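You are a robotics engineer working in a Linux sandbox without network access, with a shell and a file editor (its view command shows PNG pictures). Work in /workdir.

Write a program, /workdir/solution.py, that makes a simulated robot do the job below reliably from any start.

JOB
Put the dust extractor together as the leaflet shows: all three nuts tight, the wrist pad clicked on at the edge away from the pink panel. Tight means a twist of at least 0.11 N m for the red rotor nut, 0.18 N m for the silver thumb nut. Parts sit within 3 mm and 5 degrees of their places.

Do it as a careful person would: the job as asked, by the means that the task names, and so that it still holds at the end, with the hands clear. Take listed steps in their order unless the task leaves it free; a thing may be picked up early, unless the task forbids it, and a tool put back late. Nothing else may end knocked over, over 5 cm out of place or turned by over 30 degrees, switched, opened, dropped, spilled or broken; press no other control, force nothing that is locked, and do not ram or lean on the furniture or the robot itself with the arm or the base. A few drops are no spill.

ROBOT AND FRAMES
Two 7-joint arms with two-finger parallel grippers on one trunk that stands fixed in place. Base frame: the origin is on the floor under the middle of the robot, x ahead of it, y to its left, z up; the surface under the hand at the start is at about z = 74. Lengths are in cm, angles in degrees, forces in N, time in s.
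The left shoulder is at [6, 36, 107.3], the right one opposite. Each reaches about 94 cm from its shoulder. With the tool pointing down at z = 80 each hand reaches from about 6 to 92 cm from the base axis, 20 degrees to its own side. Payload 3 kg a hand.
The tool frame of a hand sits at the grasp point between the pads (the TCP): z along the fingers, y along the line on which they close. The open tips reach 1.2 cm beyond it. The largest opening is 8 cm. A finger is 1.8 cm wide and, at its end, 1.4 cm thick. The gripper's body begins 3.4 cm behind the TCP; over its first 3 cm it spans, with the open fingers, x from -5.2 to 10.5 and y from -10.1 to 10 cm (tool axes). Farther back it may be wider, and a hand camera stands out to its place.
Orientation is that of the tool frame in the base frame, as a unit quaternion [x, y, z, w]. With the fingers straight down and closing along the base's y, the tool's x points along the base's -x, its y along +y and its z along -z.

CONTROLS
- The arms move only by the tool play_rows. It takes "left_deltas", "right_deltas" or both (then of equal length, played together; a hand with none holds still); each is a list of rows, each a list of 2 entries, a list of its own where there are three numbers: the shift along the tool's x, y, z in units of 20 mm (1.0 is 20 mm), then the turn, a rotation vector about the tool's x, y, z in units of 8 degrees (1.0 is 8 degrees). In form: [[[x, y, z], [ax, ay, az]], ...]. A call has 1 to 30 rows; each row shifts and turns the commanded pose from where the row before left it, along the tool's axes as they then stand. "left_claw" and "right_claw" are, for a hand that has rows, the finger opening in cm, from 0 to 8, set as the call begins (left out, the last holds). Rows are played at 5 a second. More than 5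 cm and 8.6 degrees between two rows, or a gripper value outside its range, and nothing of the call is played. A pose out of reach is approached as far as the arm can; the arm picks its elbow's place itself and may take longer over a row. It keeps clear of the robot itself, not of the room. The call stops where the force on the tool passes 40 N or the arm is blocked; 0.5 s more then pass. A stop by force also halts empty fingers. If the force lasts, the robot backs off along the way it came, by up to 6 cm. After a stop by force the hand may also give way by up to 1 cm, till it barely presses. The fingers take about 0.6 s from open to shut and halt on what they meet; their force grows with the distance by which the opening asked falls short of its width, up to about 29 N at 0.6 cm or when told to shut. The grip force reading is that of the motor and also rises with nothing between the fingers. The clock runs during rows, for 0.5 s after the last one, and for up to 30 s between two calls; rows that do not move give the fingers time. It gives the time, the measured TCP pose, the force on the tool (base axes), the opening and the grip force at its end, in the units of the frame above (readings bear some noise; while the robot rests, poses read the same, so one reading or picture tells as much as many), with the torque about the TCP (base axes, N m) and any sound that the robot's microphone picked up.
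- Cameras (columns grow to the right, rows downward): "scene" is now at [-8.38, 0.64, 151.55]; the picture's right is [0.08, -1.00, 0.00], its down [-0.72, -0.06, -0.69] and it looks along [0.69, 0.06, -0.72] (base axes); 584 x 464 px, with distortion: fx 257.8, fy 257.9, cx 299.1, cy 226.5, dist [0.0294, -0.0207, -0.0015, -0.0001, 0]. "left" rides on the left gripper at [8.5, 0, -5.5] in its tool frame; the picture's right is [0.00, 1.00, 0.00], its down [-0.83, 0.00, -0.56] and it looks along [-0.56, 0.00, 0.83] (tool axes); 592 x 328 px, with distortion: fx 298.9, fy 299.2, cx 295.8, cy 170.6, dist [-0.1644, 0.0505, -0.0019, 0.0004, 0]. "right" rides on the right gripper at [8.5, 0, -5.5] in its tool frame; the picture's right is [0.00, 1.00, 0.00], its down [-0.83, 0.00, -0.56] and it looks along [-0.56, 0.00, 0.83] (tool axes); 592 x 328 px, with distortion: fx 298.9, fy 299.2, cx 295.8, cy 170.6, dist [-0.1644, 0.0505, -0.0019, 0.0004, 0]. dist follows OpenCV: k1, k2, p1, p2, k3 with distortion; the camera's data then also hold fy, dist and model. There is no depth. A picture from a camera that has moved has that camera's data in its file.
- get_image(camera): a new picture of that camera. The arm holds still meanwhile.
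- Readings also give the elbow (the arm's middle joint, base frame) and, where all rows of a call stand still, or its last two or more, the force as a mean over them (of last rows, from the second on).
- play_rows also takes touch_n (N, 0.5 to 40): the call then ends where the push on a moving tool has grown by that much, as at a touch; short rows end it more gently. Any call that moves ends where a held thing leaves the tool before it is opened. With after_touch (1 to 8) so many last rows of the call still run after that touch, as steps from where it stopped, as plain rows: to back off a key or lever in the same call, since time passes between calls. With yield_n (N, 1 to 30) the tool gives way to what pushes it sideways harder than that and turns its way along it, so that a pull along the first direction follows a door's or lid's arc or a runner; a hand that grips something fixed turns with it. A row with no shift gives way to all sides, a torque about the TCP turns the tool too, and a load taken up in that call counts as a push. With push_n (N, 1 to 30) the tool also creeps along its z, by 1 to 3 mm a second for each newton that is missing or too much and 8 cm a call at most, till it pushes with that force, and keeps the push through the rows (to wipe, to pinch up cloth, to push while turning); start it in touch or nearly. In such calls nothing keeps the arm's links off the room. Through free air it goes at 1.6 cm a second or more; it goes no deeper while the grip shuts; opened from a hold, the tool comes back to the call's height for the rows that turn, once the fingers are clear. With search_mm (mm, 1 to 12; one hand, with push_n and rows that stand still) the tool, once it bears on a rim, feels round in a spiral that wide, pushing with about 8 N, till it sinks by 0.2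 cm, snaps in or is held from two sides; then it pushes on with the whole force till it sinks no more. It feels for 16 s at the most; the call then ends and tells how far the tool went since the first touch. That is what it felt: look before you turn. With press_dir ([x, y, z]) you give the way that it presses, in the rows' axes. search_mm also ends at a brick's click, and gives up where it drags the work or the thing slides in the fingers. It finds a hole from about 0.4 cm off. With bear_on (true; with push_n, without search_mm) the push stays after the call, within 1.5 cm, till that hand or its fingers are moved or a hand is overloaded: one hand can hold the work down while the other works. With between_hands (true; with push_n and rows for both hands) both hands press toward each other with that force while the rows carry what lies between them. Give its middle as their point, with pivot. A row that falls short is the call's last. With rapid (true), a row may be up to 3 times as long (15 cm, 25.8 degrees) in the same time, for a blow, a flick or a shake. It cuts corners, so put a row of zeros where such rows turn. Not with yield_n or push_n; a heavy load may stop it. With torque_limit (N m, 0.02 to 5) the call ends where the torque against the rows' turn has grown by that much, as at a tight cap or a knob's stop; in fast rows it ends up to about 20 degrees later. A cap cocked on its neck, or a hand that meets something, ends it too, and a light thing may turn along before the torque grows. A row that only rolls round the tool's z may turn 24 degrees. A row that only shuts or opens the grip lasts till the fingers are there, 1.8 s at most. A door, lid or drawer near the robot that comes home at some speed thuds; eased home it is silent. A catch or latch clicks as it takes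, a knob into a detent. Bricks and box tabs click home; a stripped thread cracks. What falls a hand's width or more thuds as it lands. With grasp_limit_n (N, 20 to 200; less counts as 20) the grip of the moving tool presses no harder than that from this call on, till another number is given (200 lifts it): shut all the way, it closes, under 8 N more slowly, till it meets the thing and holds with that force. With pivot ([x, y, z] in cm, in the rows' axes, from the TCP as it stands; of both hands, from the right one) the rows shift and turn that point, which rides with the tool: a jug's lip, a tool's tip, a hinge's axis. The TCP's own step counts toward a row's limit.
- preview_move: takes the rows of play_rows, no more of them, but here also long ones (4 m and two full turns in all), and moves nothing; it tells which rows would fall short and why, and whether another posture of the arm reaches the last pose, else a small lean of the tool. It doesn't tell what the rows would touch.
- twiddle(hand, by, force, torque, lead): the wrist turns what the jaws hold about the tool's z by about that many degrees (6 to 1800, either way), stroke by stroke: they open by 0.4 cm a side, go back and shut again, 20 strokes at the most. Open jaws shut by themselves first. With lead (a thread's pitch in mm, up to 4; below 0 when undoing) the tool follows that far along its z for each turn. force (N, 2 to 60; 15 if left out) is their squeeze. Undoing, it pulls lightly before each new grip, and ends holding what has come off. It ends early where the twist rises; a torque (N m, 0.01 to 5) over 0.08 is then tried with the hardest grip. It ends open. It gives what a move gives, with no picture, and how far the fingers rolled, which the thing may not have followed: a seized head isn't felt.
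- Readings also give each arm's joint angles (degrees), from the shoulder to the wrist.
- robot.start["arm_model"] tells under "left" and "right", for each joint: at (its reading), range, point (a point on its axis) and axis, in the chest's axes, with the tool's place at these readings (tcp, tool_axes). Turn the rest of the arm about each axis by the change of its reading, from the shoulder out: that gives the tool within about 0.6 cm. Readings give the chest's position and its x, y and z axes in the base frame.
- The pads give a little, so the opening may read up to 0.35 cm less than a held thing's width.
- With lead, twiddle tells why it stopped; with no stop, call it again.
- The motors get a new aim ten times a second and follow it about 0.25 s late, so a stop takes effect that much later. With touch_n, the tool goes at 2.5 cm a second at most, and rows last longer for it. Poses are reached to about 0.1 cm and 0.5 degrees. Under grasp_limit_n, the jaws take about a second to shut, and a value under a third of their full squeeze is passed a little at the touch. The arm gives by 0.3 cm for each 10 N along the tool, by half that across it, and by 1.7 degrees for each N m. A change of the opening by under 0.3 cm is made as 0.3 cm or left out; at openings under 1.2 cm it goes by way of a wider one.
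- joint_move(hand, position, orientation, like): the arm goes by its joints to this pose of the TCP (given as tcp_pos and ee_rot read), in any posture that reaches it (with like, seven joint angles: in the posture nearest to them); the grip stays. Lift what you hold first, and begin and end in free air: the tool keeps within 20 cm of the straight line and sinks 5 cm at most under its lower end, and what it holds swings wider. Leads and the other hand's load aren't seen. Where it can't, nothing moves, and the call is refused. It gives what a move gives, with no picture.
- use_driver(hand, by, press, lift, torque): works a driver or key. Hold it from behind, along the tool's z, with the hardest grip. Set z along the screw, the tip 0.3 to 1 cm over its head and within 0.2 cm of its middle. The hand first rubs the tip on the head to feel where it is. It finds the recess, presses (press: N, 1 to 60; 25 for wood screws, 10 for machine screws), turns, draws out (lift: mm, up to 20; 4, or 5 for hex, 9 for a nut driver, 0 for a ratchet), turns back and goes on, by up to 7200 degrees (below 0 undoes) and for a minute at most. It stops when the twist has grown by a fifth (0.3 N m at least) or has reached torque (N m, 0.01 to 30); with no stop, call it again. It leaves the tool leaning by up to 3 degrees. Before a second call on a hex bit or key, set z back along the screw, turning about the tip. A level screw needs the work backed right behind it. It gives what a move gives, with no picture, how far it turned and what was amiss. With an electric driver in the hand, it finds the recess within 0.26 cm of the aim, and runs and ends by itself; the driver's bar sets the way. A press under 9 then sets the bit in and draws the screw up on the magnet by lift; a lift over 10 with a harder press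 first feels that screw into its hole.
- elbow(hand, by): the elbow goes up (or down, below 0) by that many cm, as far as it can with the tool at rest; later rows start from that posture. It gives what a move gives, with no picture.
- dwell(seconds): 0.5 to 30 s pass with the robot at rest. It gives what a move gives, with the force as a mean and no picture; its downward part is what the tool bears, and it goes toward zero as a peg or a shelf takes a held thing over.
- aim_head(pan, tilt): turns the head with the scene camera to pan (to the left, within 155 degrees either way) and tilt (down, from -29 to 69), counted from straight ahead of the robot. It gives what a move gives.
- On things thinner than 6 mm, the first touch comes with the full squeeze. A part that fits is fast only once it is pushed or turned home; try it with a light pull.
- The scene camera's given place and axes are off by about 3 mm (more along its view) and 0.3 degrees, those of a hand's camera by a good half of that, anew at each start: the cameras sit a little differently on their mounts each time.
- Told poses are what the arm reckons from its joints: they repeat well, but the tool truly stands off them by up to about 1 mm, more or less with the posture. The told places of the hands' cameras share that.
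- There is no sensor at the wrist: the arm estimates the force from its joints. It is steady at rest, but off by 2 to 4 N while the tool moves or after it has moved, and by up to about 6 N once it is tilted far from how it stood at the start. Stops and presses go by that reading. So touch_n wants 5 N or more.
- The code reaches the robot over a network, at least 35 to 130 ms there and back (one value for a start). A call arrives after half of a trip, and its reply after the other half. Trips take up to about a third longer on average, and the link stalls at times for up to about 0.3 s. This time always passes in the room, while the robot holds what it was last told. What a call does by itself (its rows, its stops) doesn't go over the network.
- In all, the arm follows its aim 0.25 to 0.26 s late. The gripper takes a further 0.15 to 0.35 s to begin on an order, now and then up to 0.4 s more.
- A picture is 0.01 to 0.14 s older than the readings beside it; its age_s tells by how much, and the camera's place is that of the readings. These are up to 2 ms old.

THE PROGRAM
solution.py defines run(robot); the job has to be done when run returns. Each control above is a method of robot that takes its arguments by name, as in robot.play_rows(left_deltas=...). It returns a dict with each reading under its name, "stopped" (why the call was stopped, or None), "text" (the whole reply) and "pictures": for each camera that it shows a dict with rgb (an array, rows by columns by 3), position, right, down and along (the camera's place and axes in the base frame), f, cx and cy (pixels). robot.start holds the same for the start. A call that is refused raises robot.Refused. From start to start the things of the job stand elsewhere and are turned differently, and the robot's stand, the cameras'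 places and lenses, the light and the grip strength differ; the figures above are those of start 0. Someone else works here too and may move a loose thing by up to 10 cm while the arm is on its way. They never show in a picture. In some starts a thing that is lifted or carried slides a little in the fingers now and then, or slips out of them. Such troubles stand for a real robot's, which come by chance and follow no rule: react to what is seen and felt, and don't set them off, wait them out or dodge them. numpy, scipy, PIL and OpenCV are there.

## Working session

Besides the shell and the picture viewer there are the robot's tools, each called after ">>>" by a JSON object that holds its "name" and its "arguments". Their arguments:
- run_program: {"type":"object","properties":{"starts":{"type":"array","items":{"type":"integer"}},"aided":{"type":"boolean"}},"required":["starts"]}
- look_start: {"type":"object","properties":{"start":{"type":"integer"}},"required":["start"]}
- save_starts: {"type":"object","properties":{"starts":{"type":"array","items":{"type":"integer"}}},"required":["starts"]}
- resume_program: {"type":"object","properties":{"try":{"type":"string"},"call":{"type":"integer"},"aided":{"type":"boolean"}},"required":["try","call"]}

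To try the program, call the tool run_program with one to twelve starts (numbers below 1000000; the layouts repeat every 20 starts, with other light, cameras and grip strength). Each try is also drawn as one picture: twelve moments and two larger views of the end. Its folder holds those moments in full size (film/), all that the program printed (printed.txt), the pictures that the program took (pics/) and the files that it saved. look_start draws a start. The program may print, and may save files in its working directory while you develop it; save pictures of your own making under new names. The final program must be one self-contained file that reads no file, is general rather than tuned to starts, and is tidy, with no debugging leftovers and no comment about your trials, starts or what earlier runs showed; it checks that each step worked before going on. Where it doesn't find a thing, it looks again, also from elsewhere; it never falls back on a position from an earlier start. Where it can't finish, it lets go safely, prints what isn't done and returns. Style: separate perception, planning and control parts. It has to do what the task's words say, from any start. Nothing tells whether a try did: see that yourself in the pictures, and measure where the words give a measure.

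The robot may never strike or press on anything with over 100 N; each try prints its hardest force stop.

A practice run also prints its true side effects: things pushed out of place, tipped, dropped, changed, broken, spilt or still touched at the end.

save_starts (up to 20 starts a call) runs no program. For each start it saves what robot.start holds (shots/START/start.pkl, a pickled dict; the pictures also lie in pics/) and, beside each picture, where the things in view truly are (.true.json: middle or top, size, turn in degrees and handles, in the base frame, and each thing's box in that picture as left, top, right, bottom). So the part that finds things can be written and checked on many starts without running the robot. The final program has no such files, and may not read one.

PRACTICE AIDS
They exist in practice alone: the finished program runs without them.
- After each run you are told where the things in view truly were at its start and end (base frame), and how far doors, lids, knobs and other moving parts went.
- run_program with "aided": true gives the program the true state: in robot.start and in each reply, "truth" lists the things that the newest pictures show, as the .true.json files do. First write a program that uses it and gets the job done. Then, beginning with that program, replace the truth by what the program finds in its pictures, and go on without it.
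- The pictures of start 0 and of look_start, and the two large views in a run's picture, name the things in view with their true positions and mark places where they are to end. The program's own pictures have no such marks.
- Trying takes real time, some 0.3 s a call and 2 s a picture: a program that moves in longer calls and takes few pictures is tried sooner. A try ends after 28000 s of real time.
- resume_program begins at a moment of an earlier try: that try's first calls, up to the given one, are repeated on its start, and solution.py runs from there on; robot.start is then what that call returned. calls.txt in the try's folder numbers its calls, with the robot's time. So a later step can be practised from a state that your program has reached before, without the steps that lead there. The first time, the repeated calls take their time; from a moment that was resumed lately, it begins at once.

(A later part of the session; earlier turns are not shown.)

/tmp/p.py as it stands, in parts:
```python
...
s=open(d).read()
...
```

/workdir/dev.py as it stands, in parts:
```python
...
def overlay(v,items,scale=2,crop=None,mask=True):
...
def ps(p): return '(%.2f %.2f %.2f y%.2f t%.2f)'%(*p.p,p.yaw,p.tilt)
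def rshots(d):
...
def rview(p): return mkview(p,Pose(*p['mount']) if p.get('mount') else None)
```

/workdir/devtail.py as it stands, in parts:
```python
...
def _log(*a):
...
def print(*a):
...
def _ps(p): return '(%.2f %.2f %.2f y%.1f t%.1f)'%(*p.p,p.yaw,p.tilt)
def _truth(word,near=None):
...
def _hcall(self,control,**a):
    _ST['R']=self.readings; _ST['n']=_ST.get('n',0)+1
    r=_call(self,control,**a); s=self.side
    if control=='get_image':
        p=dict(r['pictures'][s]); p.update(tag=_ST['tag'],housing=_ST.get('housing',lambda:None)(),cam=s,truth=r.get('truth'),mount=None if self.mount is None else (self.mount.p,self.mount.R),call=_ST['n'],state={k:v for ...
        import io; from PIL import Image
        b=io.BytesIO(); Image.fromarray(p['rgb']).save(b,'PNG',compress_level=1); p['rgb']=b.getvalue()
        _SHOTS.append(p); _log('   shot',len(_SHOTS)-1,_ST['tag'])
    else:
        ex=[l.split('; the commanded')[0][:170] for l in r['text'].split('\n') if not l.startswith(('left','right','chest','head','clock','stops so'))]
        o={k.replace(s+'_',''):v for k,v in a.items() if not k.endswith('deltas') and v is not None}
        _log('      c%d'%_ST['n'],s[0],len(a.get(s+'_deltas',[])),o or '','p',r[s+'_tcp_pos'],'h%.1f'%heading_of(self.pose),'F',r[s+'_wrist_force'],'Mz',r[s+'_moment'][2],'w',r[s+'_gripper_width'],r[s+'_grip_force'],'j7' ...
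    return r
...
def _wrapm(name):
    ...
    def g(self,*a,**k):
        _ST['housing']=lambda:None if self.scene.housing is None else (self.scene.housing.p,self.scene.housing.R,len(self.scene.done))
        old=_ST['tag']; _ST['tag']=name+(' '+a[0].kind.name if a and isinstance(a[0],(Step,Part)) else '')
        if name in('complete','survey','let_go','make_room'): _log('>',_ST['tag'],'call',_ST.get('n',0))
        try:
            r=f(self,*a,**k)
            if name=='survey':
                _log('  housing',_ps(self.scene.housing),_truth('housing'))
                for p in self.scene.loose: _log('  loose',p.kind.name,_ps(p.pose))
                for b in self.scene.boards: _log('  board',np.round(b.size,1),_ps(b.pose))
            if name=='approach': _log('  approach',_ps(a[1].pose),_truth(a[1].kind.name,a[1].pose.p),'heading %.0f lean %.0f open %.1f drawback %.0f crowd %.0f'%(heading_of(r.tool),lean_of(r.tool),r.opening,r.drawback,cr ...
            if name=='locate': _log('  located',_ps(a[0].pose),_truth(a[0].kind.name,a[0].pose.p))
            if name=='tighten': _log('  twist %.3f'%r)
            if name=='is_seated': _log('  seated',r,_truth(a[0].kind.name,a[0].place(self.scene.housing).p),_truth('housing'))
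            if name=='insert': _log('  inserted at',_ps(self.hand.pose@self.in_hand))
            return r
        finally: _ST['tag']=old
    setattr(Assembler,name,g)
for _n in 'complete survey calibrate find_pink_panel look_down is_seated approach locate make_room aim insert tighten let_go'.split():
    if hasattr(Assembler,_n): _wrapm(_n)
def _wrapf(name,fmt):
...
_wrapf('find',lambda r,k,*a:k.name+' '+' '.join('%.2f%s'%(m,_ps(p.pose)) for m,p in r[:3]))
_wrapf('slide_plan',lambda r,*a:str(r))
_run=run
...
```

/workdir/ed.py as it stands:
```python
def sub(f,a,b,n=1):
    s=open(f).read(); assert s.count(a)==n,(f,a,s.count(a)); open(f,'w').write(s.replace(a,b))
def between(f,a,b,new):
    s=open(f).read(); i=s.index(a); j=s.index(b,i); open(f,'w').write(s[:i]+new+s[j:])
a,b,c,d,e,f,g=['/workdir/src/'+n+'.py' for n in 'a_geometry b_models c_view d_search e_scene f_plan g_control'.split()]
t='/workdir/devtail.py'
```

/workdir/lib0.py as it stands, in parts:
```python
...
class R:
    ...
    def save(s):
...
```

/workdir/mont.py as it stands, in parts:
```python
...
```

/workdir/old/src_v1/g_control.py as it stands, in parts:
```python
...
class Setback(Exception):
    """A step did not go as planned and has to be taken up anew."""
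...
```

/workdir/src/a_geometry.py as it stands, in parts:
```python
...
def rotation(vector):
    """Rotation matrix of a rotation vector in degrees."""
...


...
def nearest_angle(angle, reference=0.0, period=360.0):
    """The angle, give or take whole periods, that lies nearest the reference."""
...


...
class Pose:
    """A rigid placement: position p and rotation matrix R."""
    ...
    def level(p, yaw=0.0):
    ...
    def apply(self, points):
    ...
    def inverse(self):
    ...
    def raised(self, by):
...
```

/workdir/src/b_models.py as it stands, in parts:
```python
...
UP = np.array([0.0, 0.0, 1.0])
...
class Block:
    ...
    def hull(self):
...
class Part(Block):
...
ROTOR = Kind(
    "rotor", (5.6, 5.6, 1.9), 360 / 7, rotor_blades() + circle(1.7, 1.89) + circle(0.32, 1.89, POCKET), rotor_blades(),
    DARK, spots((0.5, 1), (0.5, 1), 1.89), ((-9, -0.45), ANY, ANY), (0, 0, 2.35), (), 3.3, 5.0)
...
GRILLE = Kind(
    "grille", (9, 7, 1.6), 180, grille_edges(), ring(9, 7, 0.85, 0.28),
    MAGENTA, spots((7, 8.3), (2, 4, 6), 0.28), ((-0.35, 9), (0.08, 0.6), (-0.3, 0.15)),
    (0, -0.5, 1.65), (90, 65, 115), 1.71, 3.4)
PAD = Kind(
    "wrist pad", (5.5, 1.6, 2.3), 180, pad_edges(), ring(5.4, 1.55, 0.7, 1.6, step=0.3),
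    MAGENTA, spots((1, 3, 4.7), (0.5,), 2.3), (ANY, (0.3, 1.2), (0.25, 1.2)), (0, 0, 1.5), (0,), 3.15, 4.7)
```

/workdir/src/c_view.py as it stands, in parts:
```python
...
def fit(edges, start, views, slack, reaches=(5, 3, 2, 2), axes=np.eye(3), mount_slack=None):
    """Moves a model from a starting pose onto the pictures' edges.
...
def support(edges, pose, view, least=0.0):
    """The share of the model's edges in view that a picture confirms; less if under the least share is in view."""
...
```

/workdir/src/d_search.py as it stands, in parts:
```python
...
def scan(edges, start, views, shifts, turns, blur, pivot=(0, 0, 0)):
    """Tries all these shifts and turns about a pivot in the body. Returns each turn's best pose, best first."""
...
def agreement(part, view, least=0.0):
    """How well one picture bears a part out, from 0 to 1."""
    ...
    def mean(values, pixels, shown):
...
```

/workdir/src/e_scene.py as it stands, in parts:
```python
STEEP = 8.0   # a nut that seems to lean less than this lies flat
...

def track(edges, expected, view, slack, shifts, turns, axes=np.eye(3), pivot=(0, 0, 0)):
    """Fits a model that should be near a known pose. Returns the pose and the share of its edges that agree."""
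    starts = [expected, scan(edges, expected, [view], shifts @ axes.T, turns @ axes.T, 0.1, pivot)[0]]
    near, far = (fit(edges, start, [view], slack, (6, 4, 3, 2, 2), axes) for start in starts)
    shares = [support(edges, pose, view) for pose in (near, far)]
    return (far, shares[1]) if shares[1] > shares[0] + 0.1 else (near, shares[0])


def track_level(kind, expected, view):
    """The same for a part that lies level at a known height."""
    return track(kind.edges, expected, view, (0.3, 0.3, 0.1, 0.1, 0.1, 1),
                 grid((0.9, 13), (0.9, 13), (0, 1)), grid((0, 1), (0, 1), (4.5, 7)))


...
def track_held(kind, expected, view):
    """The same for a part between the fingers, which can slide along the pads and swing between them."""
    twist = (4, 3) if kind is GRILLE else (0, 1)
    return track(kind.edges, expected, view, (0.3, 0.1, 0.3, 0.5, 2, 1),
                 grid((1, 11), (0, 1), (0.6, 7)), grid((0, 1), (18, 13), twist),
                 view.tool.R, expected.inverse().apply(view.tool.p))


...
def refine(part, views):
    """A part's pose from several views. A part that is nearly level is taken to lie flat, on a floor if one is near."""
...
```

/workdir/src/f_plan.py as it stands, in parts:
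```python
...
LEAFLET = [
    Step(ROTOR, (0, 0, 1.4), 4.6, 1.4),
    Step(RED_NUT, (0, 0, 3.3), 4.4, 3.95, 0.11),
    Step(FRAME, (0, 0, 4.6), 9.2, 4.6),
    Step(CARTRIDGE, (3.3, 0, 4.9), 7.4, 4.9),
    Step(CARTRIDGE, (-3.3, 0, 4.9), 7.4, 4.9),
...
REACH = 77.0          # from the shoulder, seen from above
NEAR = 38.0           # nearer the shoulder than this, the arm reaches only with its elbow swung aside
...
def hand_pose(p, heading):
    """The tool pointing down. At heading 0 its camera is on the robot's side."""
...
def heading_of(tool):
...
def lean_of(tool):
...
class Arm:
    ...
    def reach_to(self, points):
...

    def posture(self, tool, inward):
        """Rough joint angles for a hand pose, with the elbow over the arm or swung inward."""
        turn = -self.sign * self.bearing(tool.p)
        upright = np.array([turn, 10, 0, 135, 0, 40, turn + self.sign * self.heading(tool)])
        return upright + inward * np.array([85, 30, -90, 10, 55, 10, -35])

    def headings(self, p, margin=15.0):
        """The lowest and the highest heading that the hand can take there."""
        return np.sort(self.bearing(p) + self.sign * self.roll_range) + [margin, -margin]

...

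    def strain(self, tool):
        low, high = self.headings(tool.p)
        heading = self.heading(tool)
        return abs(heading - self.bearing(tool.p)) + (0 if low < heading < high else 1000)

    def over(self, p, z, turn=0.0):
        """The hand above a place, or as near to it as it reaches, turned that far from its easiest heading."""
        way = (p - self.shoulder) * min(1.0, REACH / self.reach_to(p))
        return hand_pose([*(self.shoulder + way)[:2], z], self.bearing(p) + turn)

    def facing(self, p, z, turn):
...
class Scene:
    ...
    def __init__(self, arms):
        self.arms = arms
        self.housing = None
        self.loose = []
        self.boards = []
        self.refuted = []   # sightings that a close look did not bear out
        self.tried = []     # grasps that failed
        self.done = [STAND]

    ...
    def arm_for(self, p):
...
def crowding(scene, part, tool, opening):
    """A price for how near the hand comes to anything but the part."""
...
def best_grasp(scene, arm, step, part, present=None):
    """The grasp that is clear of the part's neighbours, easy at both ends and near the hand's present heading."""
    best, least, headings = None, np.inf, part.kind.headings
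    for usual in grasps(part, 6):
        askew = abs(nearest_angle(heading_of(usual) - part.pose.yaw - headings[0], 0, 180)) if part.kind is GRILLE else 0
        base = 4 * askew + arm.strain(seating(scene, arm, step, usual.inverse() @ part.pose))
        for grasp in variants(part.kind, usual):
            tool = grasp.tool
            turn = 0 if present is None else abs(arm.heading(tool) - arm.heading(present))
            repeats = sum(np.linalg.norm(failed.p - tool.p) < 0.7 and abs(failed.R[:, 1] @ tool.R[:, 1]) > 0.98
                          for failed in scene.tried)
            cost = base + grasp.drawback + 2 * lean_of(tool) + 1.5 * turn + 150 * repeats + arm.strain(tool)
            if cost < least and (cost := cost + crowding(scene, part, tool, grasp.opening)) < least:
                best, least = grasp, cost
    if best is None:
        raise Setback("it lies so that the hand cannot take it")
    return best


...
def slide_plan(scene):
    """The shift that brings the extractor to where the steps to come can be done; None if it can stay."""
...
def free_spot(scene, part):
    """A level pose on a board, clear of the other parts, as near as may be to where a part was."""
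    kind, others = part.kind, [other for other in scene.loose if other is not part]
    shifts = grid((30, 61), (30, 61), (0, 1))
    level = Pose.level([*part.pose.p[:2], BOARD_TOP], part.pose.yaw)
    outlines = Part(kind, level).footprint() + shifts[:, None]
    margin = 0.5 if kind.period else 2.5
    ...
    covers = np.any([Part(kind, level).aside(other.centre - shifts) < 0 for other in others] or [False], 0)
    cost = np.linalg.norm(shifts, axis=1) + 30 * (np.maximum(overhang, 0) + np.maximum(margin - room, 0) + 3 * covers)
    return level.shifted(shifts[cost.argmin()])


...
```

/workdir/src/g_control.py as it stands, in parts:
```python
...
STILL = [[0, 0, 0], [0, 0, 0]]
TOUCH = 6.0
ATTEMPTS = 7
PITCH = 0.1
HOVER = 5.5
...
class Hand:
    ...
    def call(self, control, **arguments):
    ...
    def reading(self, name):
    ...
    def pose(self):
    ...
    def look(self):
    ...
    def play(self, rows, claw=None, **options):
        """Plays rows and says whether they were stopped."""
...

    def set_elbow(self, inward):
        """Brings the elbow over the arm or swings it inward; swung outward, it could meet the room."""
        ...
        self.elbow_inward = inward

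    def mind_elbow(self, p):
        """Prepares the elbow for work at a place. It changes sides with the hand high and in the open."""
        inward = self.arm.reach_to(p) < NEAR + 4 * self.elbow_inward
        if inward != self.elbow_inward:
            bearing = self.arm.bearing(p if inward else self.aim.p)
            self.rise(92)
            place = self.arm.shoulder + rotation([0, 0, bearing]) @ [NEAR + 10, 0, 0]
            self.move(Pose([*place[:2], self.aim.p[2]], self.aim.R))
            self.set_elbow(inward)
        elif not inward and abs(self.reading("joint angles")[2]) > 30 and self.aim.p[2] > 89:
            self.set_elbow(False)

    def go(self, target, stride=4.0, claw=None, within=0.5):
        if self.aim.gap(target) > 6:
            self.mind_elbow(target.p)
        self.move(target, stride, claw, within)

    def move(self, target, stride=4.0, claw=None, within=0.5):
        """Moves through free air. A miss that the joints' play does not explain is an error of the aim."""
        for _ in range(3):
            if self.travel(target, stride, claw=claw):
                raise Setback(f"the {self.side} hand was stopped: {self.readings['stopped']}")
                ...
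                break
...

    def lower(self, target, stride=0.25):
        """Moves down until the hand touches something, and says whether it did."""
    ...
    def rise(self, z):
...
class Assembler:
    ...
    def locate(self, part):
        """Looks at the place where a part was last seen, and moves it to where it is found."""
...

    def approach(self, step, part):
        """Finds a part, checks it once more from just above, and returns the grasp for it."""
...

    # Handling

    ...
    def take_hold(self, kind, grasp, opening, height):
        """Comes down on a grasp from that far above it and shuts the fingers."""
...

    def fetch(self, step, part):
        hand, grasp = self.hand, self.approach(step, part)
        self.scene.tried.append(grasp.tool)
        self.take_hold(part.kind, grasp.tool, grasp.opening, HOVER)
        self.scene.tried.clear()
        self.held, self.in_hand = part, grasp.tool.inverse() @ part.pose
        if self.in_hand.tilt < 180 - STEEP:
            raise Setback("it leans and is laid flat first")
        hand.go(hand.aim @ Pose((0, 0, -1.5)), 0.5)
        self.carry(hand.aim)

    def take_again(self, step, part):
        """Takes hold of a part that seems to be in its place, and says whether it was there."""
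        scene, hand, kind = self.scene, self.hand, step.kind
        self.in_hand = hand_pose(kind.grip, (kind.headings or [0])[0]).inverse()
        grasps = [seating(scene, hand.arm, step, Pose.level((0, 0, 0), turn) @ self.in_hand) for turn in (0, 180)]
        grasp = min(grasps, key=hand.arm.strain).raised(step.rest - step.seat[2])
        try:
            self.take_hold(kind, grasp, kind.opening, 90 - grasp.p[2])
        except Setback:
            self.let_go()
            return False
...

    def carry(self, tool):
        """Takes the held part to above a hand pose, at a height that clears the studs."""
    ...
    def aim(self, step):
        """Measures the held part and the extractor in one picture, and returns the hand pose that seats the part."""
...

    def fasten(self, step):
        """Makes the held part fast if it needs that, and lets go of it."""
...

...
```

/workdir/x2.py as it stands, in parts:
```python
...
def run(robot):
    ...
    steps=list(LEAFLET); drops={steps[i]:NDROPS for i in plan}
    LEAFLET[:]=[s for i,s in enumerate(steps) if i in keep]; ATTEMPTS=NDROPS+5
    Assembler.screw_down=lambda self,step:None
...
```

```bash
cd /workdir && tail -12 runs/029_start116/log.txt | cut -c1-420; grep -h "'like'" runs/029_start116/log.txt | sed -E "s/'orientation.*'like'/like/; s/([0-9]\.[0-9])[0-9]+/\1/g" | cut -c1-260; python3 - <<'E'
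from dev import *
S=rshots('029_start116')
for i,p in enumerate(S):
    if p['cam']=='left' and i>20 and i%3==0: print(i,p['tag'],p['state']['left_tcp_pos'],p['state']['left_joint angles'],p['state']['left_elbow'])
import pickle
st=pickle.load(open(sorted(glob.glob('shots/*/start.pkl'))[0],'rb')); m=st['arm_model']['left']
for k in m: print(k,np.round(m[k],2).tolist())
E
```

```text
 369.2       c206 l 4  p [54.03, 37.13, 92.06] h-0.1 F [-1.0, -0.4, -1.1] Mz -0.15 w 2.41 32.7 j7 -47.4 ey 8.38 
 369.2 ## red nut: a call was refused: it found no way there; nothing moved
 369.2 > let_go call 207
 371.5       c208 l 6  p [42.82, 36.84, 92.01] h-0.1 F [0.1, -0.3, 0.4] Mz -0.05 w 2.41 33.2 j7 -49.9 ey 6.5 
 373.7       c209 l 8  p [42.79, 36.8, 78.18] h-0.1 F [-0.7, -1.0, 0.7] Mz 0.02 w 2.41 32.6 j7 -57.3 ey 5.68 
 376.5       c210 l 13 {'touch_n': 6.0} p [42.84, 36.81, 76.13] h-0.1 F [-0.5, -0.5, 1.4] Mz 0.05 w 2.41 32.9 j7 -58.4 ey 5.7 ['stopped in row 11 (left hand): the force on the tool changed by as much as was asked']
 377.5       c211 l 1 {'claw': 3.91} p [42.84, 36.8, 76.12] h-0.1 F [-0.5, -0.5, 1.3] Mz 0.07 w 3.92 0.0 j7 -58.4 ey 5.7 
 379.9       c212 l 9  p [42.76, 36.88, 91.98] h-0.1 F [-0.9, 0.0, 0.0] Mz -0.14 w 3.92 0.0 j7 -49.6 ey 6.92 
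 381.3       c213 l 4  p [53.96, 37.18, 91.97] h-0.1 F [-1.4, -0.5, 0.1] Mz -0.14 w 3.92 0.1 j7 -47.1 ey 8.8 
 385.7       c214 l 0 {'hand': 'left', 'position': [53.97690185879692, 37.13517975019017, 91.98433430766354], 'orientation': [2.5750748389248534e-20, 1.0, 9.248974699447389e-20, 6.118745367379297e-17], 'like': [-1.3554204770360496, 10.0, 0.0, 135.0, 0.0, 40.0, -1.3554204770360496]} p [53.95, 37.13, 91.98] h-0.1 F [-0.9, -0.7, -0.4] Mz -0.12 w 3.92 0.0 j7 -2.4 ey 36.0 
 387.1       c215 l 4  p [52.01, 35.97, 99.95] h-0.1 F [-0.1, -0.9, 0.1] Mz -0.1 w 3.92 0.1 j7 1.1 ey 36.8 
 387.1 ## Not done: red nut, frame, cartridge, cartridge, grille, silver nut, silver nut, wrist pad
  52.5       c36 l 0 {'hand': 'left', 'position': [60.7, 0.8, 96.0], like: [32.7, 10.0, 0.0, 135.0, 0.0, 40.0, -130.0]} p [60.7, 0.8, 95.9] h-162.8 F [0.0, 0.0, -1.9] Mz -0.1 w 7.9 0.1 j7 -129.1 ey 25.5 
 159.3       c81 l 0 {'hand': 'left', 'position': [53.5, 42.8, 91.9], like: [76.7, 40.0, -90.0, 145.0, 55.0, 50.0, -76.0]} p [53.5, 42.9, 91.9] h-32.6 F [-0.6, -0.1, 0.5] Mz -0.0 w 5.9 0.0 j7 -75.4 ey 18.9 
 385.7       c214 l 0 {'hand': 'left', 'position': [53.9, 37.1, 91.9], like: [-1.3, 10.0, 0.0, 135.0, 0.0, 40.0, -1.3]} p [53.9, 37.1, 91.9] h-0.1 F [-0.9, -0.7, -0.4] Mz -0.1 w 3.9 0.0 j7 -2.4 ey 36.0 
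21 locate rotor [44.04, 25.1, 90.01] [44.0, -8.2, -29.5, 156.8, -7.7, 30.5, -39.6] [10.69, 37.09, 139.6]
24 locate rotor [47.8, 28.65, 90.79] [36.2, -4.5, -26.7, 151.5, -4.4, 32.4, 28.2] [12.09, 36.12, 139.38]
27 aim rotor [60.45, 1.04, 87.22] [31.6, 31.3, 1.2, 105.1, -0.9, 43.8, -91.6] [25.9, 23.6, 129.98]
30 locate red nut [36.24, 42.38, 89.97] [113.7, 43.6, -112.0, 167.5, 57.6, 49.4, -84.4] [5.21, 15.01, 132.3]
33 locate red nut [36.21, 39.23, 89.95] [114.8, 56.0, -105.9, 167.1, 66.7, 60.5, -20.0] [2.8, 10.0, 126.91]
36 locate red nut [36.28, 42.38, 89.97] [105.8, 61.6, -103.0, 165.7, 70.3, 65.6, -92.1] [6.39, 7.92, 124.01]
39 locate red nut [36.21, 39.18, 89.96] [110.7, 70.4, -101.1, 166.1, 74.4, 73.5, -23.7] [3.21, 5.78, 119.39]
42 locate red nut [36.25, 42.54, 89.94] [106.1, 60.3, -103.3, 165.9, 69.7, 64.2, -91.7] [6.41, 8.29, 124.62]
45 locate red nut [36.2, 39.18, 90.08] [110.9, 69.4, -101.6, 166.2, 74.0, 72.9, -23.8] [3.2, 6.02, 120.0]
48 locate red nut [36.26, 42.4, 90.04] [106.0, 60.6, -103.3, 165.6, 69.2, 64.9, -91.4] [6.42, 8.21, 124.47]
51 locate red nut [36.27, 39.23, 89.95] [110.6, 69.6, -101.2, 166.0, 73.8, 72.9, -24.0] [3.3, 6.01, 119.81]
54 locate red nut [36.31, 42.45, 90.01] [105.4, 61.9, -102.9, 165.5, 70.1, 66.1, -92.3] [6.6, 7.79, 123.82]
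57 locate red nut [36.28, 39.21, 89.96] [110.5, 70.8, -100.9, 166.0, 74.7, 73.9, -24.0] [3.3, 5.7, 119.2]
60 locate red nut [36.26, 42.42, 90.06] [105.9, 61.0, -103.3, 165.7, 69.6, 65.2, -92.0] [6.4, 8.1, 124.28]
63 locate red nut [36.23, 39.23, 90.0] [110.7, 70.1, -101.2, 166.0, 74.1, 73.3, -24.1] [3.31, 5.9, 119.59]
66 locate red nut [40.9, 34.78, 90.0] [108.9, 72.1, -97.4, 158.1, 76.6, 76.2, -5.9] [4.09, 5.19, 118.0]
at [-1.16, -0.12, -0.1, 130.69, 0.0, 49.41, -1.26]
range [[-164.0, 164.0], [-99.0, 99.0], [-164.0, 164.0], [6.0, 174.0], [-164.0, 164.0], [-33.0, 179.0], [-209.0, 119.0]]
point [[6.0, 36.0, 0.0], [6.0, 36.0, 0.0], [5.94, 36.0, 31.6], [14.18, 36.18, 31.62], [48.71, 36.94, 12.9], [48.71, 36.94, 12.9], [57.51, 37.14, 2.2]]
axis [[0.0, 0.0, -1.0], [-0.02, 1.0, 0.0], [0.0, 0.0, -1.0], [-0.02, 1.0, 0.0], [-0.76, -0.02, 0.65], [-0.02, 1.0, 0.0], [-0.0, 0.0, 1.0]]Traceback (most recent call last):
  File "<stdin>", line 7, in <module>
    return _wrapfunc(a, 'round', decimals=decimals, out=out)
    return _wrapit(obj, method, *args, **kwds)
    result = getattr(arr, method)(*args, **kwds)
numpy._core._exceptions._UFuncOutputCastingError: Cannot cast ufunc 'multiply' output from dtype('float64') to dtype('bool') with casting rule 'same_kind'
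```

```bash
cd /workdir && cat x3.py; for r in 025 026 027; do echo $r; cut -c1-200 runs/${r}_start0/printed.txt | head -24; done
```

```text
def run(robot):
    R=dict(robot.start); h=Hand(robot,'left',R); _ST['R']=R
    Hand.raise_elbow=lambda self:None
    g=Hand(robot,'right',R); g.park()
    def show(h,t): 
        e=np.array(h.reading('elbow')); n=unit(np.cross(UP,h.pose.p-h.arm.shoulder))
        print(t,R['clock'],np.round(h.reading('tcp_pos'),1),'h%.0f'%h.heading,np.round(e),'off %.1f'%(n@(e-h.arm.shoulder)),np.round(h.reading('joint angles')).astype(int).tolist())
    def jm(h,tucked):
        b=-h.arm.sign*h.arm.bearing(h.aim.p); roll=h.arm.sign*h.heading+b
        like=[b+70,35,-75,150,50,40,roll-40] if tucked else [b,0,0,140,0,40,roll]
        r=h.call('joint_move',hand=h.side,position=h.aim.p.tolist(),orientation=Rotation.from_matrix(h.aim.R).as_quat().tolist(),like=like)
        print([l for l in r['text'].split('\n') if not l.startswith(('left_','right_','chest','head','clock'))]); show(h,'jm')
    for hh in (h,g):
      s=hh.arm.sign
      for it in [(51,36,90,0),True,(33,40,90,53),(32,44,90,-28),(34,42,82,-58),(34,42,77,-58),(34,42,86,-58),(38,18,90,0),(38,18,78,-30),(38,18,86,-30),(48,22,86,-30),False,(60,0,86,-30),(48,25,90,20),True,(41,31,90,37),(41,33,90,-8),(41,33,80,0),(41,33,86,0),(51,33,86,0),False]:
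        try:
            if isinstance(it,bool): jm(hh,it)
            else: x,y,z,hd=it; hh.go(hand_pose([x,s*y,z+2],s*hd)); show(hh,'')
        except Setback as e: print(e); show(hh,'!')
      hh.park()
025
start 0.0 [57.52, 37.13, 99.51] h0 [ 14.2  36.2 138.9] off 0.0 [-1.2, -0.1, -0.1, 130.7, 0.0, 49.4, -1.3]
Traceback (most recent call last):
  File "solution.py", line 1580, in run
    h.go(hand_pose([x,y,z],hd)); show('')
    ~~~~^^^^^^^^^^^^^^^^^^^^^^^
  File "solution.py", line 1098, in go
    raise Setback(f"the {self.side} hand falls short of its aim")
<run_path>.Setback: the left hand falls short of its aim
026
start 2.8 [57.52, 37.11, 99.51] h0 [ 14.2  36.2 138.9] off 0.0 [-1.2, -0.1, -0.1, 130.7, 0.0, 49.4, -1.3]
 5.7 [55.97, -5.03, 92.0] h-40 [ 24.91  25.1  131.6 ] off 3.6 [23.6, 27.8, 17.4, 104.4, -10.5, 49.3, 5.7]
 8.5 [40.88, 30.98, 89.99] h37 [  6.19  35.61 140.01] off -0.4 [5.8, -14.2, 2.7, 164.6, 1.4, 29.5, 44.3]
 10.5 [41.01, 33.05, 90.0] h-8 [  6.2   36.91 139.92] off 0.9 [10.5, -14.5, -6.5, 164.7, -2.8, 29.7, -1.3]
 11.5 [41.01, 33.05, 90.0] h-8 [  6.2   36.91 139.92] off 0.9 [10.5, -14.5, -6.4, 164.7, -2.8, 29.7, -1.2]
 13.6 [41.03, 33.02, 90.01] h-60 [  6.3   38.11 139.91] off 2.1 [17.8, -14.7, -14.6, 164.5, -7.1, 30.1, -50.4]
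 17.4 [40.98, 33.07, 90.04] h60 [  6.01  35.1  139.9 ] off -0.9 [-0.4, -14.6, 5.9, 164.8, 3.0, 29.6, 62.9]
 19.8 [40.98, 32.99, 90.04] h-0 [  6.1   36.5  139.99] off 0.5 [8.1, -14.6, -3.6, 164.8, -2.0, 29.8, 6.4]
 21.1 [40.98, 33.03, 79.98] h0 [ 18.4   34.6  137.52] off -0.3 [8.3, 7.9, -2.8, 163.7, 2.1, 8.4, 3.5]
 22.5 [40.95, 33.0, 90.04] h0 [  5.99  36.6  140.01] off 0.6 [8.3, -14.7, -3.9, 164.8, -2.2, 29.7, 6.6]
 24.4 [35.02, 35.99, 90.04] h0 [ -1.02  45.79 137.7 ] off 9.8 [28.7, -31.2, -38.8, 173.8, -33.6, 36.1, 22.5]
Traceback (most recent call last):
  File "solution.py", line 1580, in run
    h.go(hand_pose([x,y,z],hd)); show('')
    ~~~~^^^^^^^^^^^^^^^^^^^^^^^
  File "solution.py", line 1098, in go
    raise Setback(f"the {self.side} hand falls short of its aim")
<run_path>.Setback: the left hand falls short of its aim
027
 4.2 [50.9 36.  92. ] h0 [ 13.  36. 139.] off -0.0 [0, -2, 0, 147, 0, 35, 0]
[]
jm 7.6 [51.  35.9 92. ] h0 [ 13.  21. 136.] off -14.7 [94, 27, -92, 144, 40, 45, -28]
 9.8 [33. 40. 92.] h53 [ -2.  12. 128.] off -22.3 [126, 56, -119, 173, 57, 60, 6]
 12.6 [32. 44. 92.] h-28 [  1.  13. 130.] off -20.1 [121, 52, -123, 174, 53, 56, -81]
 14.1 [34. 42. 84.] h-58 [ 10.  23. 137.] off -13.9 [110, 24, -103, 171, 61, 28, -110]
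 15.5 [34. 42. 79.] h-58 [ 18.  27. 136.] off -11.4 [64, 16, -56, 167, 74, 14, -122]
 17.2 [34.  42.  87.9] h-58 [  4.  18. 134.] off -17.4 [120, 38, -115, 172, 57, 41, -108]
 19.5 [37.9 18.  92. ] h0 [ -7.  13. 126.] off -26.8 [138, 57, -102, 156, 65, 65, -16]
 21.0 [38. 18. 80.] h-30 [  0.  10. 126.] off -25.9 [120, 51, -73, 153, 83, 48, -54]
 22.2 [38. 18. 88.] h-30 [ -5.  13. 128.] off -25.3 [134, 50, -94, 156, 68, 56, -47]
 23.6 [48. 22. 88.] h-30 [  7.  11. 128.] off -24.0 [107, 48, -85, 143, 65, 55, -55]
[]
jm 26.9 [48. 22. 88.] h-30 [ 15.  33. 138.] off -0.2 [25, 3, -7, 148, 1, 29, -12]
 29.1 [60. -0. 88.] h-30 [ 26.  24. 130.] off 0.6 [31, 31, 3, 104, -2, 45, 5]
 32.2 [48.2 25.1 92. ] h20 [ 12.  35. 139.] off 0.4 [23, -4, -9, 149, -1, 35, 35]
[]
jm 36.5 [48.2 25.1 92. ] h20 [  8.  20. 136.] off -15.0 [114, 28, -96, 147, 41, 45, 5]
 37.9 [41. 31. 92.] h37 [  2.  18. 134.] off -18.7 [128, 38, -112, 160, 50, 49, 10]
 39.8 [41. 33. 92.] h-8 [  3.  22. 137.] off -14.3 [132, 31, -120, 162, 41, 43, -32]
 41.5 [41. 33. 82.] h-0 [ 15.  30. 138.] off -5.6 [75, 9, -62, 163, 31, 15, -17]
 43.2 [41. 33. 88.] h-0 [  7.  25. 138.] off -11.0 [127, 21, -113, 163, 38, 32, -22]
 44.8 [51. 33. 88.] h-0 [ 16.  29. 138.] off -6.7 [75, 12, -68, 146, 22, 32, -12]
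[]
```

```bash
cd /workdir && export OMP_NUM_THREADS=1 OPENBLAS_NUM_THREADS=1 && python3 - <<'E'
from ed import *
between(f,'    def posture(self, tool, inward):','    def headings(self, p','''    def tucked_posture(self, tool):
        """Rough joint angles for a hand pose, with the elbow swung inward."""
        turn = -self.sign * self.bearing(tool.p)
        return [turn + 85, 40, -90, 145, 55, 50, turn + self.sign * self.heading(tool) - 35]

''')
between(f,'    def strain(self, tool):','    def over(self','''    def strain(self, tool):
        """A price for a hand pose. A leaning hand must not take the wrist too near, too far or out to the side."""
        low, high = self.headings(tool.p)
        heading, wrist = self.heading(tool), tool.apply([0, 0, -21])
        reach, aside = self.reach_to(tool.p), self.sign * tool.p[1]
        excess = [min(reach, NEAR + 6) - self.reach_to(wrist), self.reach_to(wrist) - max(reach, REACH),
                  self.sign * wrist[1] - max(aside, 40)]
        return abs(heading - self.bearing(tool.p)) + 1000 * (not low < heading < high) + 60 * max(0, *excess)

''')
between(g,'    def set_elbow(self, inward):','    def go(self','''    def mind_elbow(self, p):
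        """Swings the elbow inward for work near the shoulder, lest it go outward into the room; else keeps it up."""
        inward = self.arm.reach_to(p) < NEAR + 4 * self.elbow_inward
        if inward != self.elbow_inward:
            bearing = self.arm.bearing(p if inward else self.aim.p)
            self.rise(92)
            place = self.arm.shoulder + rotation([0, 0, bearing]) @ [NEAR + 10, 0, 0]
            self.move(hand_pose([*place[:2], self.aim.p[2]], self.heading))
            if inward:
                self.call("joint_move", hand=self.side, position=self.aim.p.tolist(), like=self.arm.tucked_posture(self.aim),
                          orientation=Rotation.from_matrix(self.aim.R).as_quat().tolist())
            self.elbow_inward = inward
        if not inward and abs(self.reading("joint angles")[2]) > 30 and self.aim.p[2] > 89:
            self.call("elbow", hand=self.side, by=25)

''')
between(g,'    def approach(self, step, part):','    # Handling','''    def inspect(self, part, grasp, views):
        """Comes near a part and measures it once more, just before it is taken."""
        hand, above = self.hand, grasp.tool @ Pose((0, 0, -HOVER))
        hand.go(above.raised(max(hand.aim.p[2] - above.p[2], 0)), claw=grasp.opening)
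        hand.go(above, 3.0)
        near = hand.look()
        part.pose = refine(part, views + [near])
        if agreement(part, near) < 0.35:
            raise Setback("it has moved")

''')
between(g,'    def fetch(self, step, part):','    def take_again(','''    def fetch(self, step, part):
        """Finds a part, takes it and lifts it."""
        scene, hand = self.scene, self.hand
        expected, views = part.pose, self.locate(part)
        if np.linalg.norm(part.pose.p - expected.p) > 2 and slide_plan(scene) is not None:
            raise Setback("the hand needs more room for it")
        grasp = best_grasp(scene, hand.arm, step, part)
        try:
            self.inspect(part, grasp, views)
            grasp = best_grasp(scene, hand.arm, step, part, grasp.tool)
            self.take_hold(part.kind, grasp.tool, grasp.opening, HOVER)
        except Setback:
            scene.failed.append(grasp.tool)
            raise
        self.held, self.in_hand = part, grasp.tool.inverse() @ part.pose
        hand.go(hand.aim @ Pose((0, 0, -1.5)), 0.5)
        if self.in_hand.tilt < 180 - STEEP:
            raise Setback("it leans and is laid flat first")
        self.carry(hand.aim)

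''')
sub(f,"self.tried = []     # grasps that failed","self.failed = []    # grasps that did not work")
sub(f,"for failed in scene.tried","for failed in scene.failed")
sub(g,"ATTEMPTS = 7","ATTEMPTS = 10")
between(g,'        for _ in range(3):\n            seated = self.aim(step)','    def fasten(','''        tolerance = min((step.entry - step.rest) / 2, 0.6)
        for _ in range(3):
            seated = self.aim(step)
            hand.go(seated.raised(step.entry - step.seat[2] + 0.7), 2.0, within=0.09)
            touched = hand.lower(seated.raised(step.rest - step.seat[2] - 0.9))
            for options in ({}, {"search_mm": 4}):
                if excess() > tolerance:
                    hand.play([STILL] * 4, push_n=9, **options)
                    touched = hand.lower(hand.aim.raised(-excess() - 0.9))
            if touched and -0.5 < excess() < tolerance:
                return
            self.carry(hand.aim)
        raise Setback("it does not go in")

''')
sub(f,'''    cost = np.linalg.norm(shifts, axis=1) + 30 * (np.maximum(overhang, 0) + np.maximum(margin - room, 0) + 3 * covers)
''','''    reach = scene.arm_for(level.p).reach_to(level.p + shifts)
    lacks = np.maximum([overhang, margin - room, 3 * covers, (NEAR + 5 - reach) / 10, reach - REACH], 0).sum(0)
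    cost = np.linalg.norm(shifts, axis=1) + 30 * lacks
''')
sub(t,"""            if name=='approach': _log('  approach',_ps(a[1].pose),_truth(a[1].kind.name,a[1].pose.p),'heading %.0f lean %.0f open %.1f drawback %.0f crowd %.0f'%(heading_of(r.tool),lean_of(r.tool),r.opening,r.drawback,crowding(self.scene,a[1],r.tool,r.opening)))
""","")
sub(t,"is_seated approach locate","is_seated inspect locate")
sub(t,"_wrapf('slide_plan'","""_wrapf('best_grasp',lambda r,sc,arm,st,p,*a:'%s %s heading %.0f lean %.0f open %.1f drawback %.0f crowd %.0f strain %.0f'%(_ps(p.pose),_truth(p.kind.name,p.pose.p),heading_of(r.tool),lean_of(r.tool),r.opening,r.drawback,crowding(sc,p,r.tool,r.opening),arm.strain(r.tool)))
_wrapf('slide_plan'""")
sub(t,"o={k.replace(s+'_',''):v for k,v in a.items() if not k.endswith('deltas') and v is not None}","o={k.replace(s+'_',''):v for k,v in a.items() if not k.endswith('deltas') and v is not None} if control=='play_rows' else control")
E
grep -n "hand.rise\|def rise" src/g_control.py | head -20; ./mk x2.py; grep -h "track_held" runs/029_start1*/log.txt | awk '{print $3}' | sort | uniq -c;  grep -h "track_held" runs/029_start1*/log.txt | python3 -c "
import sys,re,collections,numpy as np
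D=collections.defaultdict(list)
for l in sys.stdin:
    m=re.search(r'track_held (\D+) \((\S+) (\S+) (\S+) .* T\[(\S+) (\S+) (\S+) ',l)
    if m: D[m[1]].append(float(m[4])-float(m[7]))
for k,v in D.items(): print(k,np.round(np.percentile(v,[0,10,50,90,100]),2))
"
```

```text
142:    def rise(self, z):
233:            hand.rise(95)
283:        self.hand.rise(90)
300:        hand.rise(height)
459:        self.hand.rise(90)
522:        hand.rise(92)
528:        hand.rise(tool.p[2] + 4 if near else CARRY_HEIGHT + part.kind.grip[2] + 1)
     34 cartridge
      8 frame
      8 grille
      8 red
     10 rotor
     16 silver
      8 wrist
rotor [-0.04 -0.01  0.02  0.09  0.13]
red nut [0.   0.02 0.08 0.13 0.13]
frame [-0.01  0.02  0.09  0.11  0.11]
cartridge [-0.33 -0.32 -0.23  0.08  0.12]
grille [0.02 0.03 0.07 0.27 0.64]
silver nut [-0.07 -0.02  0.03  0.09  0.13]
wrist pad [-0.3  -0.19  0.05  0.12  0.15]
```

```bash
cd /workdir && grep -H "track_held" runs/02[489]_start*/log.txt | python3 -c "
import sys,re,collections,numpy as np
for l in sys.stdin:
    m=re.search(r'runs/(\S+)/log.*track_held (\D+) \((\S+) (\S+) (\S+) y\S+ t(\S+)\) (\S+) d\[(.*?)\] T\[(\S+) (\S+) (\S+) y\S+ t(\d+)',l)
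    if m:
        d=np.array(m[8].split(),float); e=float(m[5])-float(m[11])
        if (abs(d).max()>0.22 or abs(e)>0.22 or float(m[6])>2) and '119' not in m[1]: print(m[1],m[2],'d',d,'tilt',m[6],m[12],'sup',m[7],'zerr %.2f'%e)
"
```

```text
024_start0 wrist pad d [-0.17 -0.01 -0.05] tilt 4.6 0 sup 0.56 zerr 0.02
024_start2 grille d [ 0.03 -0.04  0.28] tilt 1.2 1 sup 0.78 zerr 0.28
024_start4 wrist pad d [-0.06 -0.05 -0.35] tilt 4.7 0 sup 0.52 zerr 0.34
024_start6 frame d [ 0.03  0.02 -0.03] tilt 0.8 0 sup 0.19 zerr 1.64
028_start13 red nut d [ 0.19  0.03 -0.15] tilt 2.6 2 sup 0.66 zerr 0.19
028_start3 cartridge d [-0.    0.07  0.41] tilt 0.2 0 sup 0.86 zerr 0.13
028_start3 wrist pad d [-0.04 -0.04 -0.46] tilt 5.3 0 sup 0.56 zerr 0.45
028_start3 wrist pad d [-0.05 -0.02  0.27] tilt 1.4 2 sup 0.73 zerr 0.37
028_start8 wrist pad d [-0.08  0.04 -0.2 ] tilt 3.9 0 sup 0.59 zerr 0.35
028_start8 wrist pad d [-0.06 -0.01  0.15] tilt 1.8 2 sup 0.60 zerr 0.25
029_start100 cartridge d [ 0.04 -0.05  0.33] tilt 0.4 0 sup 0.87 zerr 0.10
029_start100 wrist pad d [-0.29  0.04 -0.03] tilt 4.8 0 sup 0.55 zerr -0.03
029_start105 wrist pad d [-0.25 -0.03  0.41] tilt 2.5 0 sup 0.64 zerr -0.30
029_start117 grille d [0.24 0.05 0.73] tilt 3.9 4 sup 0.72 zerr 0.64
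029_start117 silver nut d [-0.2  -0.01  0.41] tilt 2.7 2 sup 0.62 zerr -0.07
```

```bash
cd /workdir && export OMP_NUM_THREADS=1 OPENBLAS_NUM_THREADS=1 && cat > t19.py <<'E'
from dev import *
from PIL import Image
import re
def held(d,kind):
    S=rshots(d); L=open(f'runs/{d}/log.txt').read()
    return [rview(p) for p in S if p['tag']=='aim '+kind.name]
if __name__=='__main__':
  ims=[]
  for d in ('028_start3','028_start8','029_start100','029_start105'):
    v=held(d,PAD)[0]; nom=v.tool@hand_pose(PAD.grip,0).inverse()
    pose,sh=track_held(PAD,nom,v); print(d,ps(pose),sh,support(PAD.edges,nom,v))
    ims.append(np.hstack([overlay(v,[],1.2,mask=False),overlay(v,[(PAD.edges,nom)],1.2,mask=False),overlay(v,[(PAD.edges,pose)],1.2,mask=False)]))
  Image.fromarray(np.vstack(ims[:3])).save('v/a.png')
E
python3 t19.py
```

```text
028_start3 (57.66 3.58 85.25 y1.05 t5.32) 0.560795797919264 0.22870653825051987
028_start8 (56.49 6.36 85.05 y116.11 t3.87) 0.5929041689538461 0.15343182402421962
029_start100 (68.58 10.45 84.77 y-9.15 t4.75) 0.5479638917449894 0.322675495084516
029_start105 (71.77 3.09 84.30 y81.93 t2.51) 0.6380910505419575 0.13673427129034205
```

View /workdir/v/a.png

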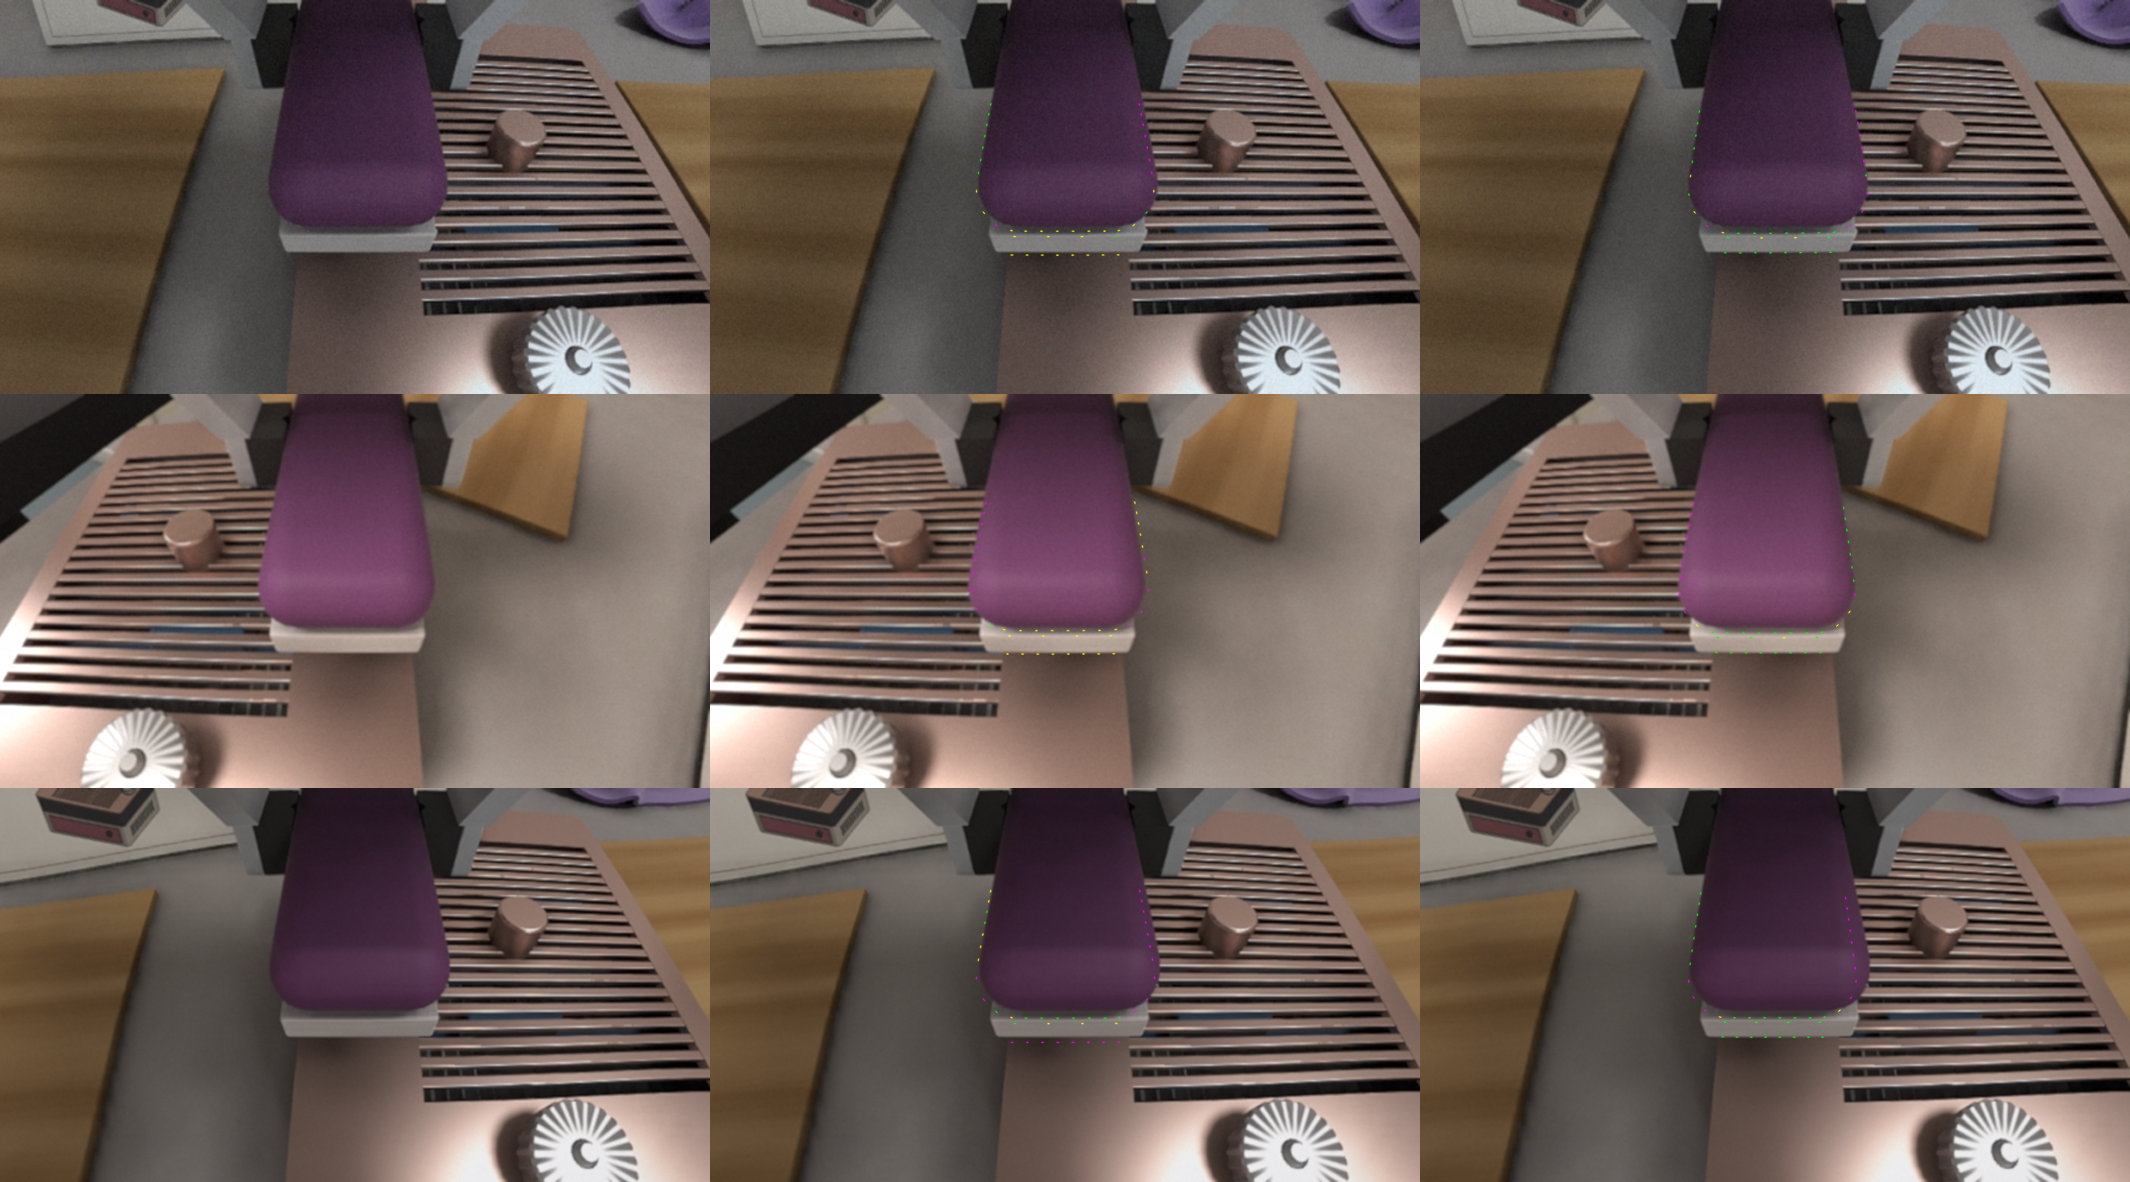

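```bash
cd /workdir && export OMP_NUM_THREADS=1 OPENBLAS_NUM_THREADS=1 && python3 - <<'E'
from ed import *
between(e,'def track(edges','def track_level','''def track(edges, expected, view, slack, shifts, turns, axes=np.eye(3), pivot=(0, 0, 0)):
    """Fits a model that should be near a known pose. Returns the pose and the share of its edges that agree.

    It is taken to have shifted, or shifted and turned, only if that fits clearly better.
    """
    starts = [scan(edges, expected, [view], shifts @ axes.T, tried @ axes.T, 0.1, pivot)[0] for tried in (0 * turns[:1], turns)]
    poses = [fit(edges, start, [view], slack, (6, 4, 3, 2, 2), axes) for start in [expected] + starts]
    shares = np.array([support(edges, pose, view) for pose in poses])
    best = np.argmax(shares - [0, 0.06, 0.14])
    return poses[best], shares[best]


''')
sub(e,"    return track(kind.edges, expected, view, (0.3, 0.1, 0.3, 0.5, 2, 1),","    return track(kind.edges, expected, view, (0.3, 0.1, 0.15, 0.5, 0.5 if kind is PAD else 2, 1),")
E
cat > t20.py <<'E'
from t19 import *
import collections,os
NM={'red nut':'red rotor nut','silver nut':'silver thumb nut'}
if not os.path.exists('data/held.pkl'):
    H=[]
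    for d in sorted(glob.glob('runs/02[89]_start*')):
        last=None
        for p in rshots(d[5:]):
            if p['tag'].startswith('aim') and last!=p['tag']: H.append((d,p))
            last=p['tag']
    pickle.dump(H,open('data/held.pkl','wb'))
H=pickle.load(open('data/held.pkl','rb'))
D=collections.defaultdict(list)
for d,p in H:
    k=[s.kind for s in LEAFLET if p['tag']=='aim '+s.kind.name][0]; v=rview(p)
    nom=v.tool@hand_pose(k.grip,(k.headings or [0])[0]).inverse()
    T=min([t for t in p['truth'] if t['name'].endswith(NM.get(k.name,k.name))],key=lambda t:np.linalg.norm(t['centre']-nom.p))
    if k is ROTOR: nom=Pose(nom.p,scan(k.edges,nom,[v],np.zeros((1,3)),np.outer(np.arange(0,52,2),UP),0.1)[0].R)
    if k is GRILLE: nom=v.tool@hand_pose(k.grip,min((90,65,115,270,245,295),key=lambda h:abs(nearest_angle((v.tool@hand_pose(k.grip,h).inverse()).yaw-T['yaw'])))).inverse()
    pose,sh=track_held(k,nom,v); e=(Part(k,pose).centre-T['centre']); e[2]=Part(k,pose).hull()[:,2].min()-T['foot_top_z'][0]
    D[k.name].append([*(e@v.tool.R*[1,1,-1]),pose.tilt-T['tilt'],sh])
for k,v in D.items():
    v=np.array(v); print(k,len(v),'mean',np.round(v.mean(0),2),'min',np.round(v.min(0),2),'max',np.round(v.max(0),2))
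E
python3 t20.py
```

```text
rotor 14 mean [0.04 0.01 0.   0.32 0.69] min [-0.05 -0.1  -0.08 -0.9   0.63] max [0.12 0.1  0.09 0.7  0.73]
red nut 12 mean [0.11 0.02 0.05 1.03 0.69] min [ 0.02 -0.08 -0.02 -0.32  0.61] max [0.19 0.11 0.11 1.5  0.76]
frame 12 mean [-0.    0.02  0.02  0.27  0.73] min [-0.05 -0.08 -0.04 -0.11  0.7 ] max [0.1  0.09 0.07 0.75 0.77]
cartridge 30 mean [-0.    0.04 -0.05  0.45  0.8 ] min [-0.2  -0.11 -0.37  0.18  0.61] max [0.11 0.15 0.12 0.84 0.88]
grille 12 mean [0.05 0.04 0.03 0.22 0.73] min [-0.04 -0.11 -0.03 -0.16  0.65] max [0.2  0.14 0.15 0.46 0.81]
silver nut 24 mean [0.04 0.01 0.01 0.88 0.66] min [-0.04 -0.1  -0.06 -1.43  0.56] max [0.18 0.12 0.15 1.82 0.77]
wrist pad 12 mean [-0.02  0.02  0.09  0.28  0.71] min [-0.11 -0.11 -0.03  0.14  0.58] max [0.07 0.08 0.15 0.51 0.81]
```

```bash
cd /workdir && sed -i 's/if touched and -0.5 < excess() < tolerance/if touched and -0.7 < excess() < tolerance/' src/g_control.py && sed -i 's/ATTEMPTS=NDROPS+5/ATTEMPTS=NDROPS+7/' x2.py && ./mk x2.py
```

```text
(no output)
```

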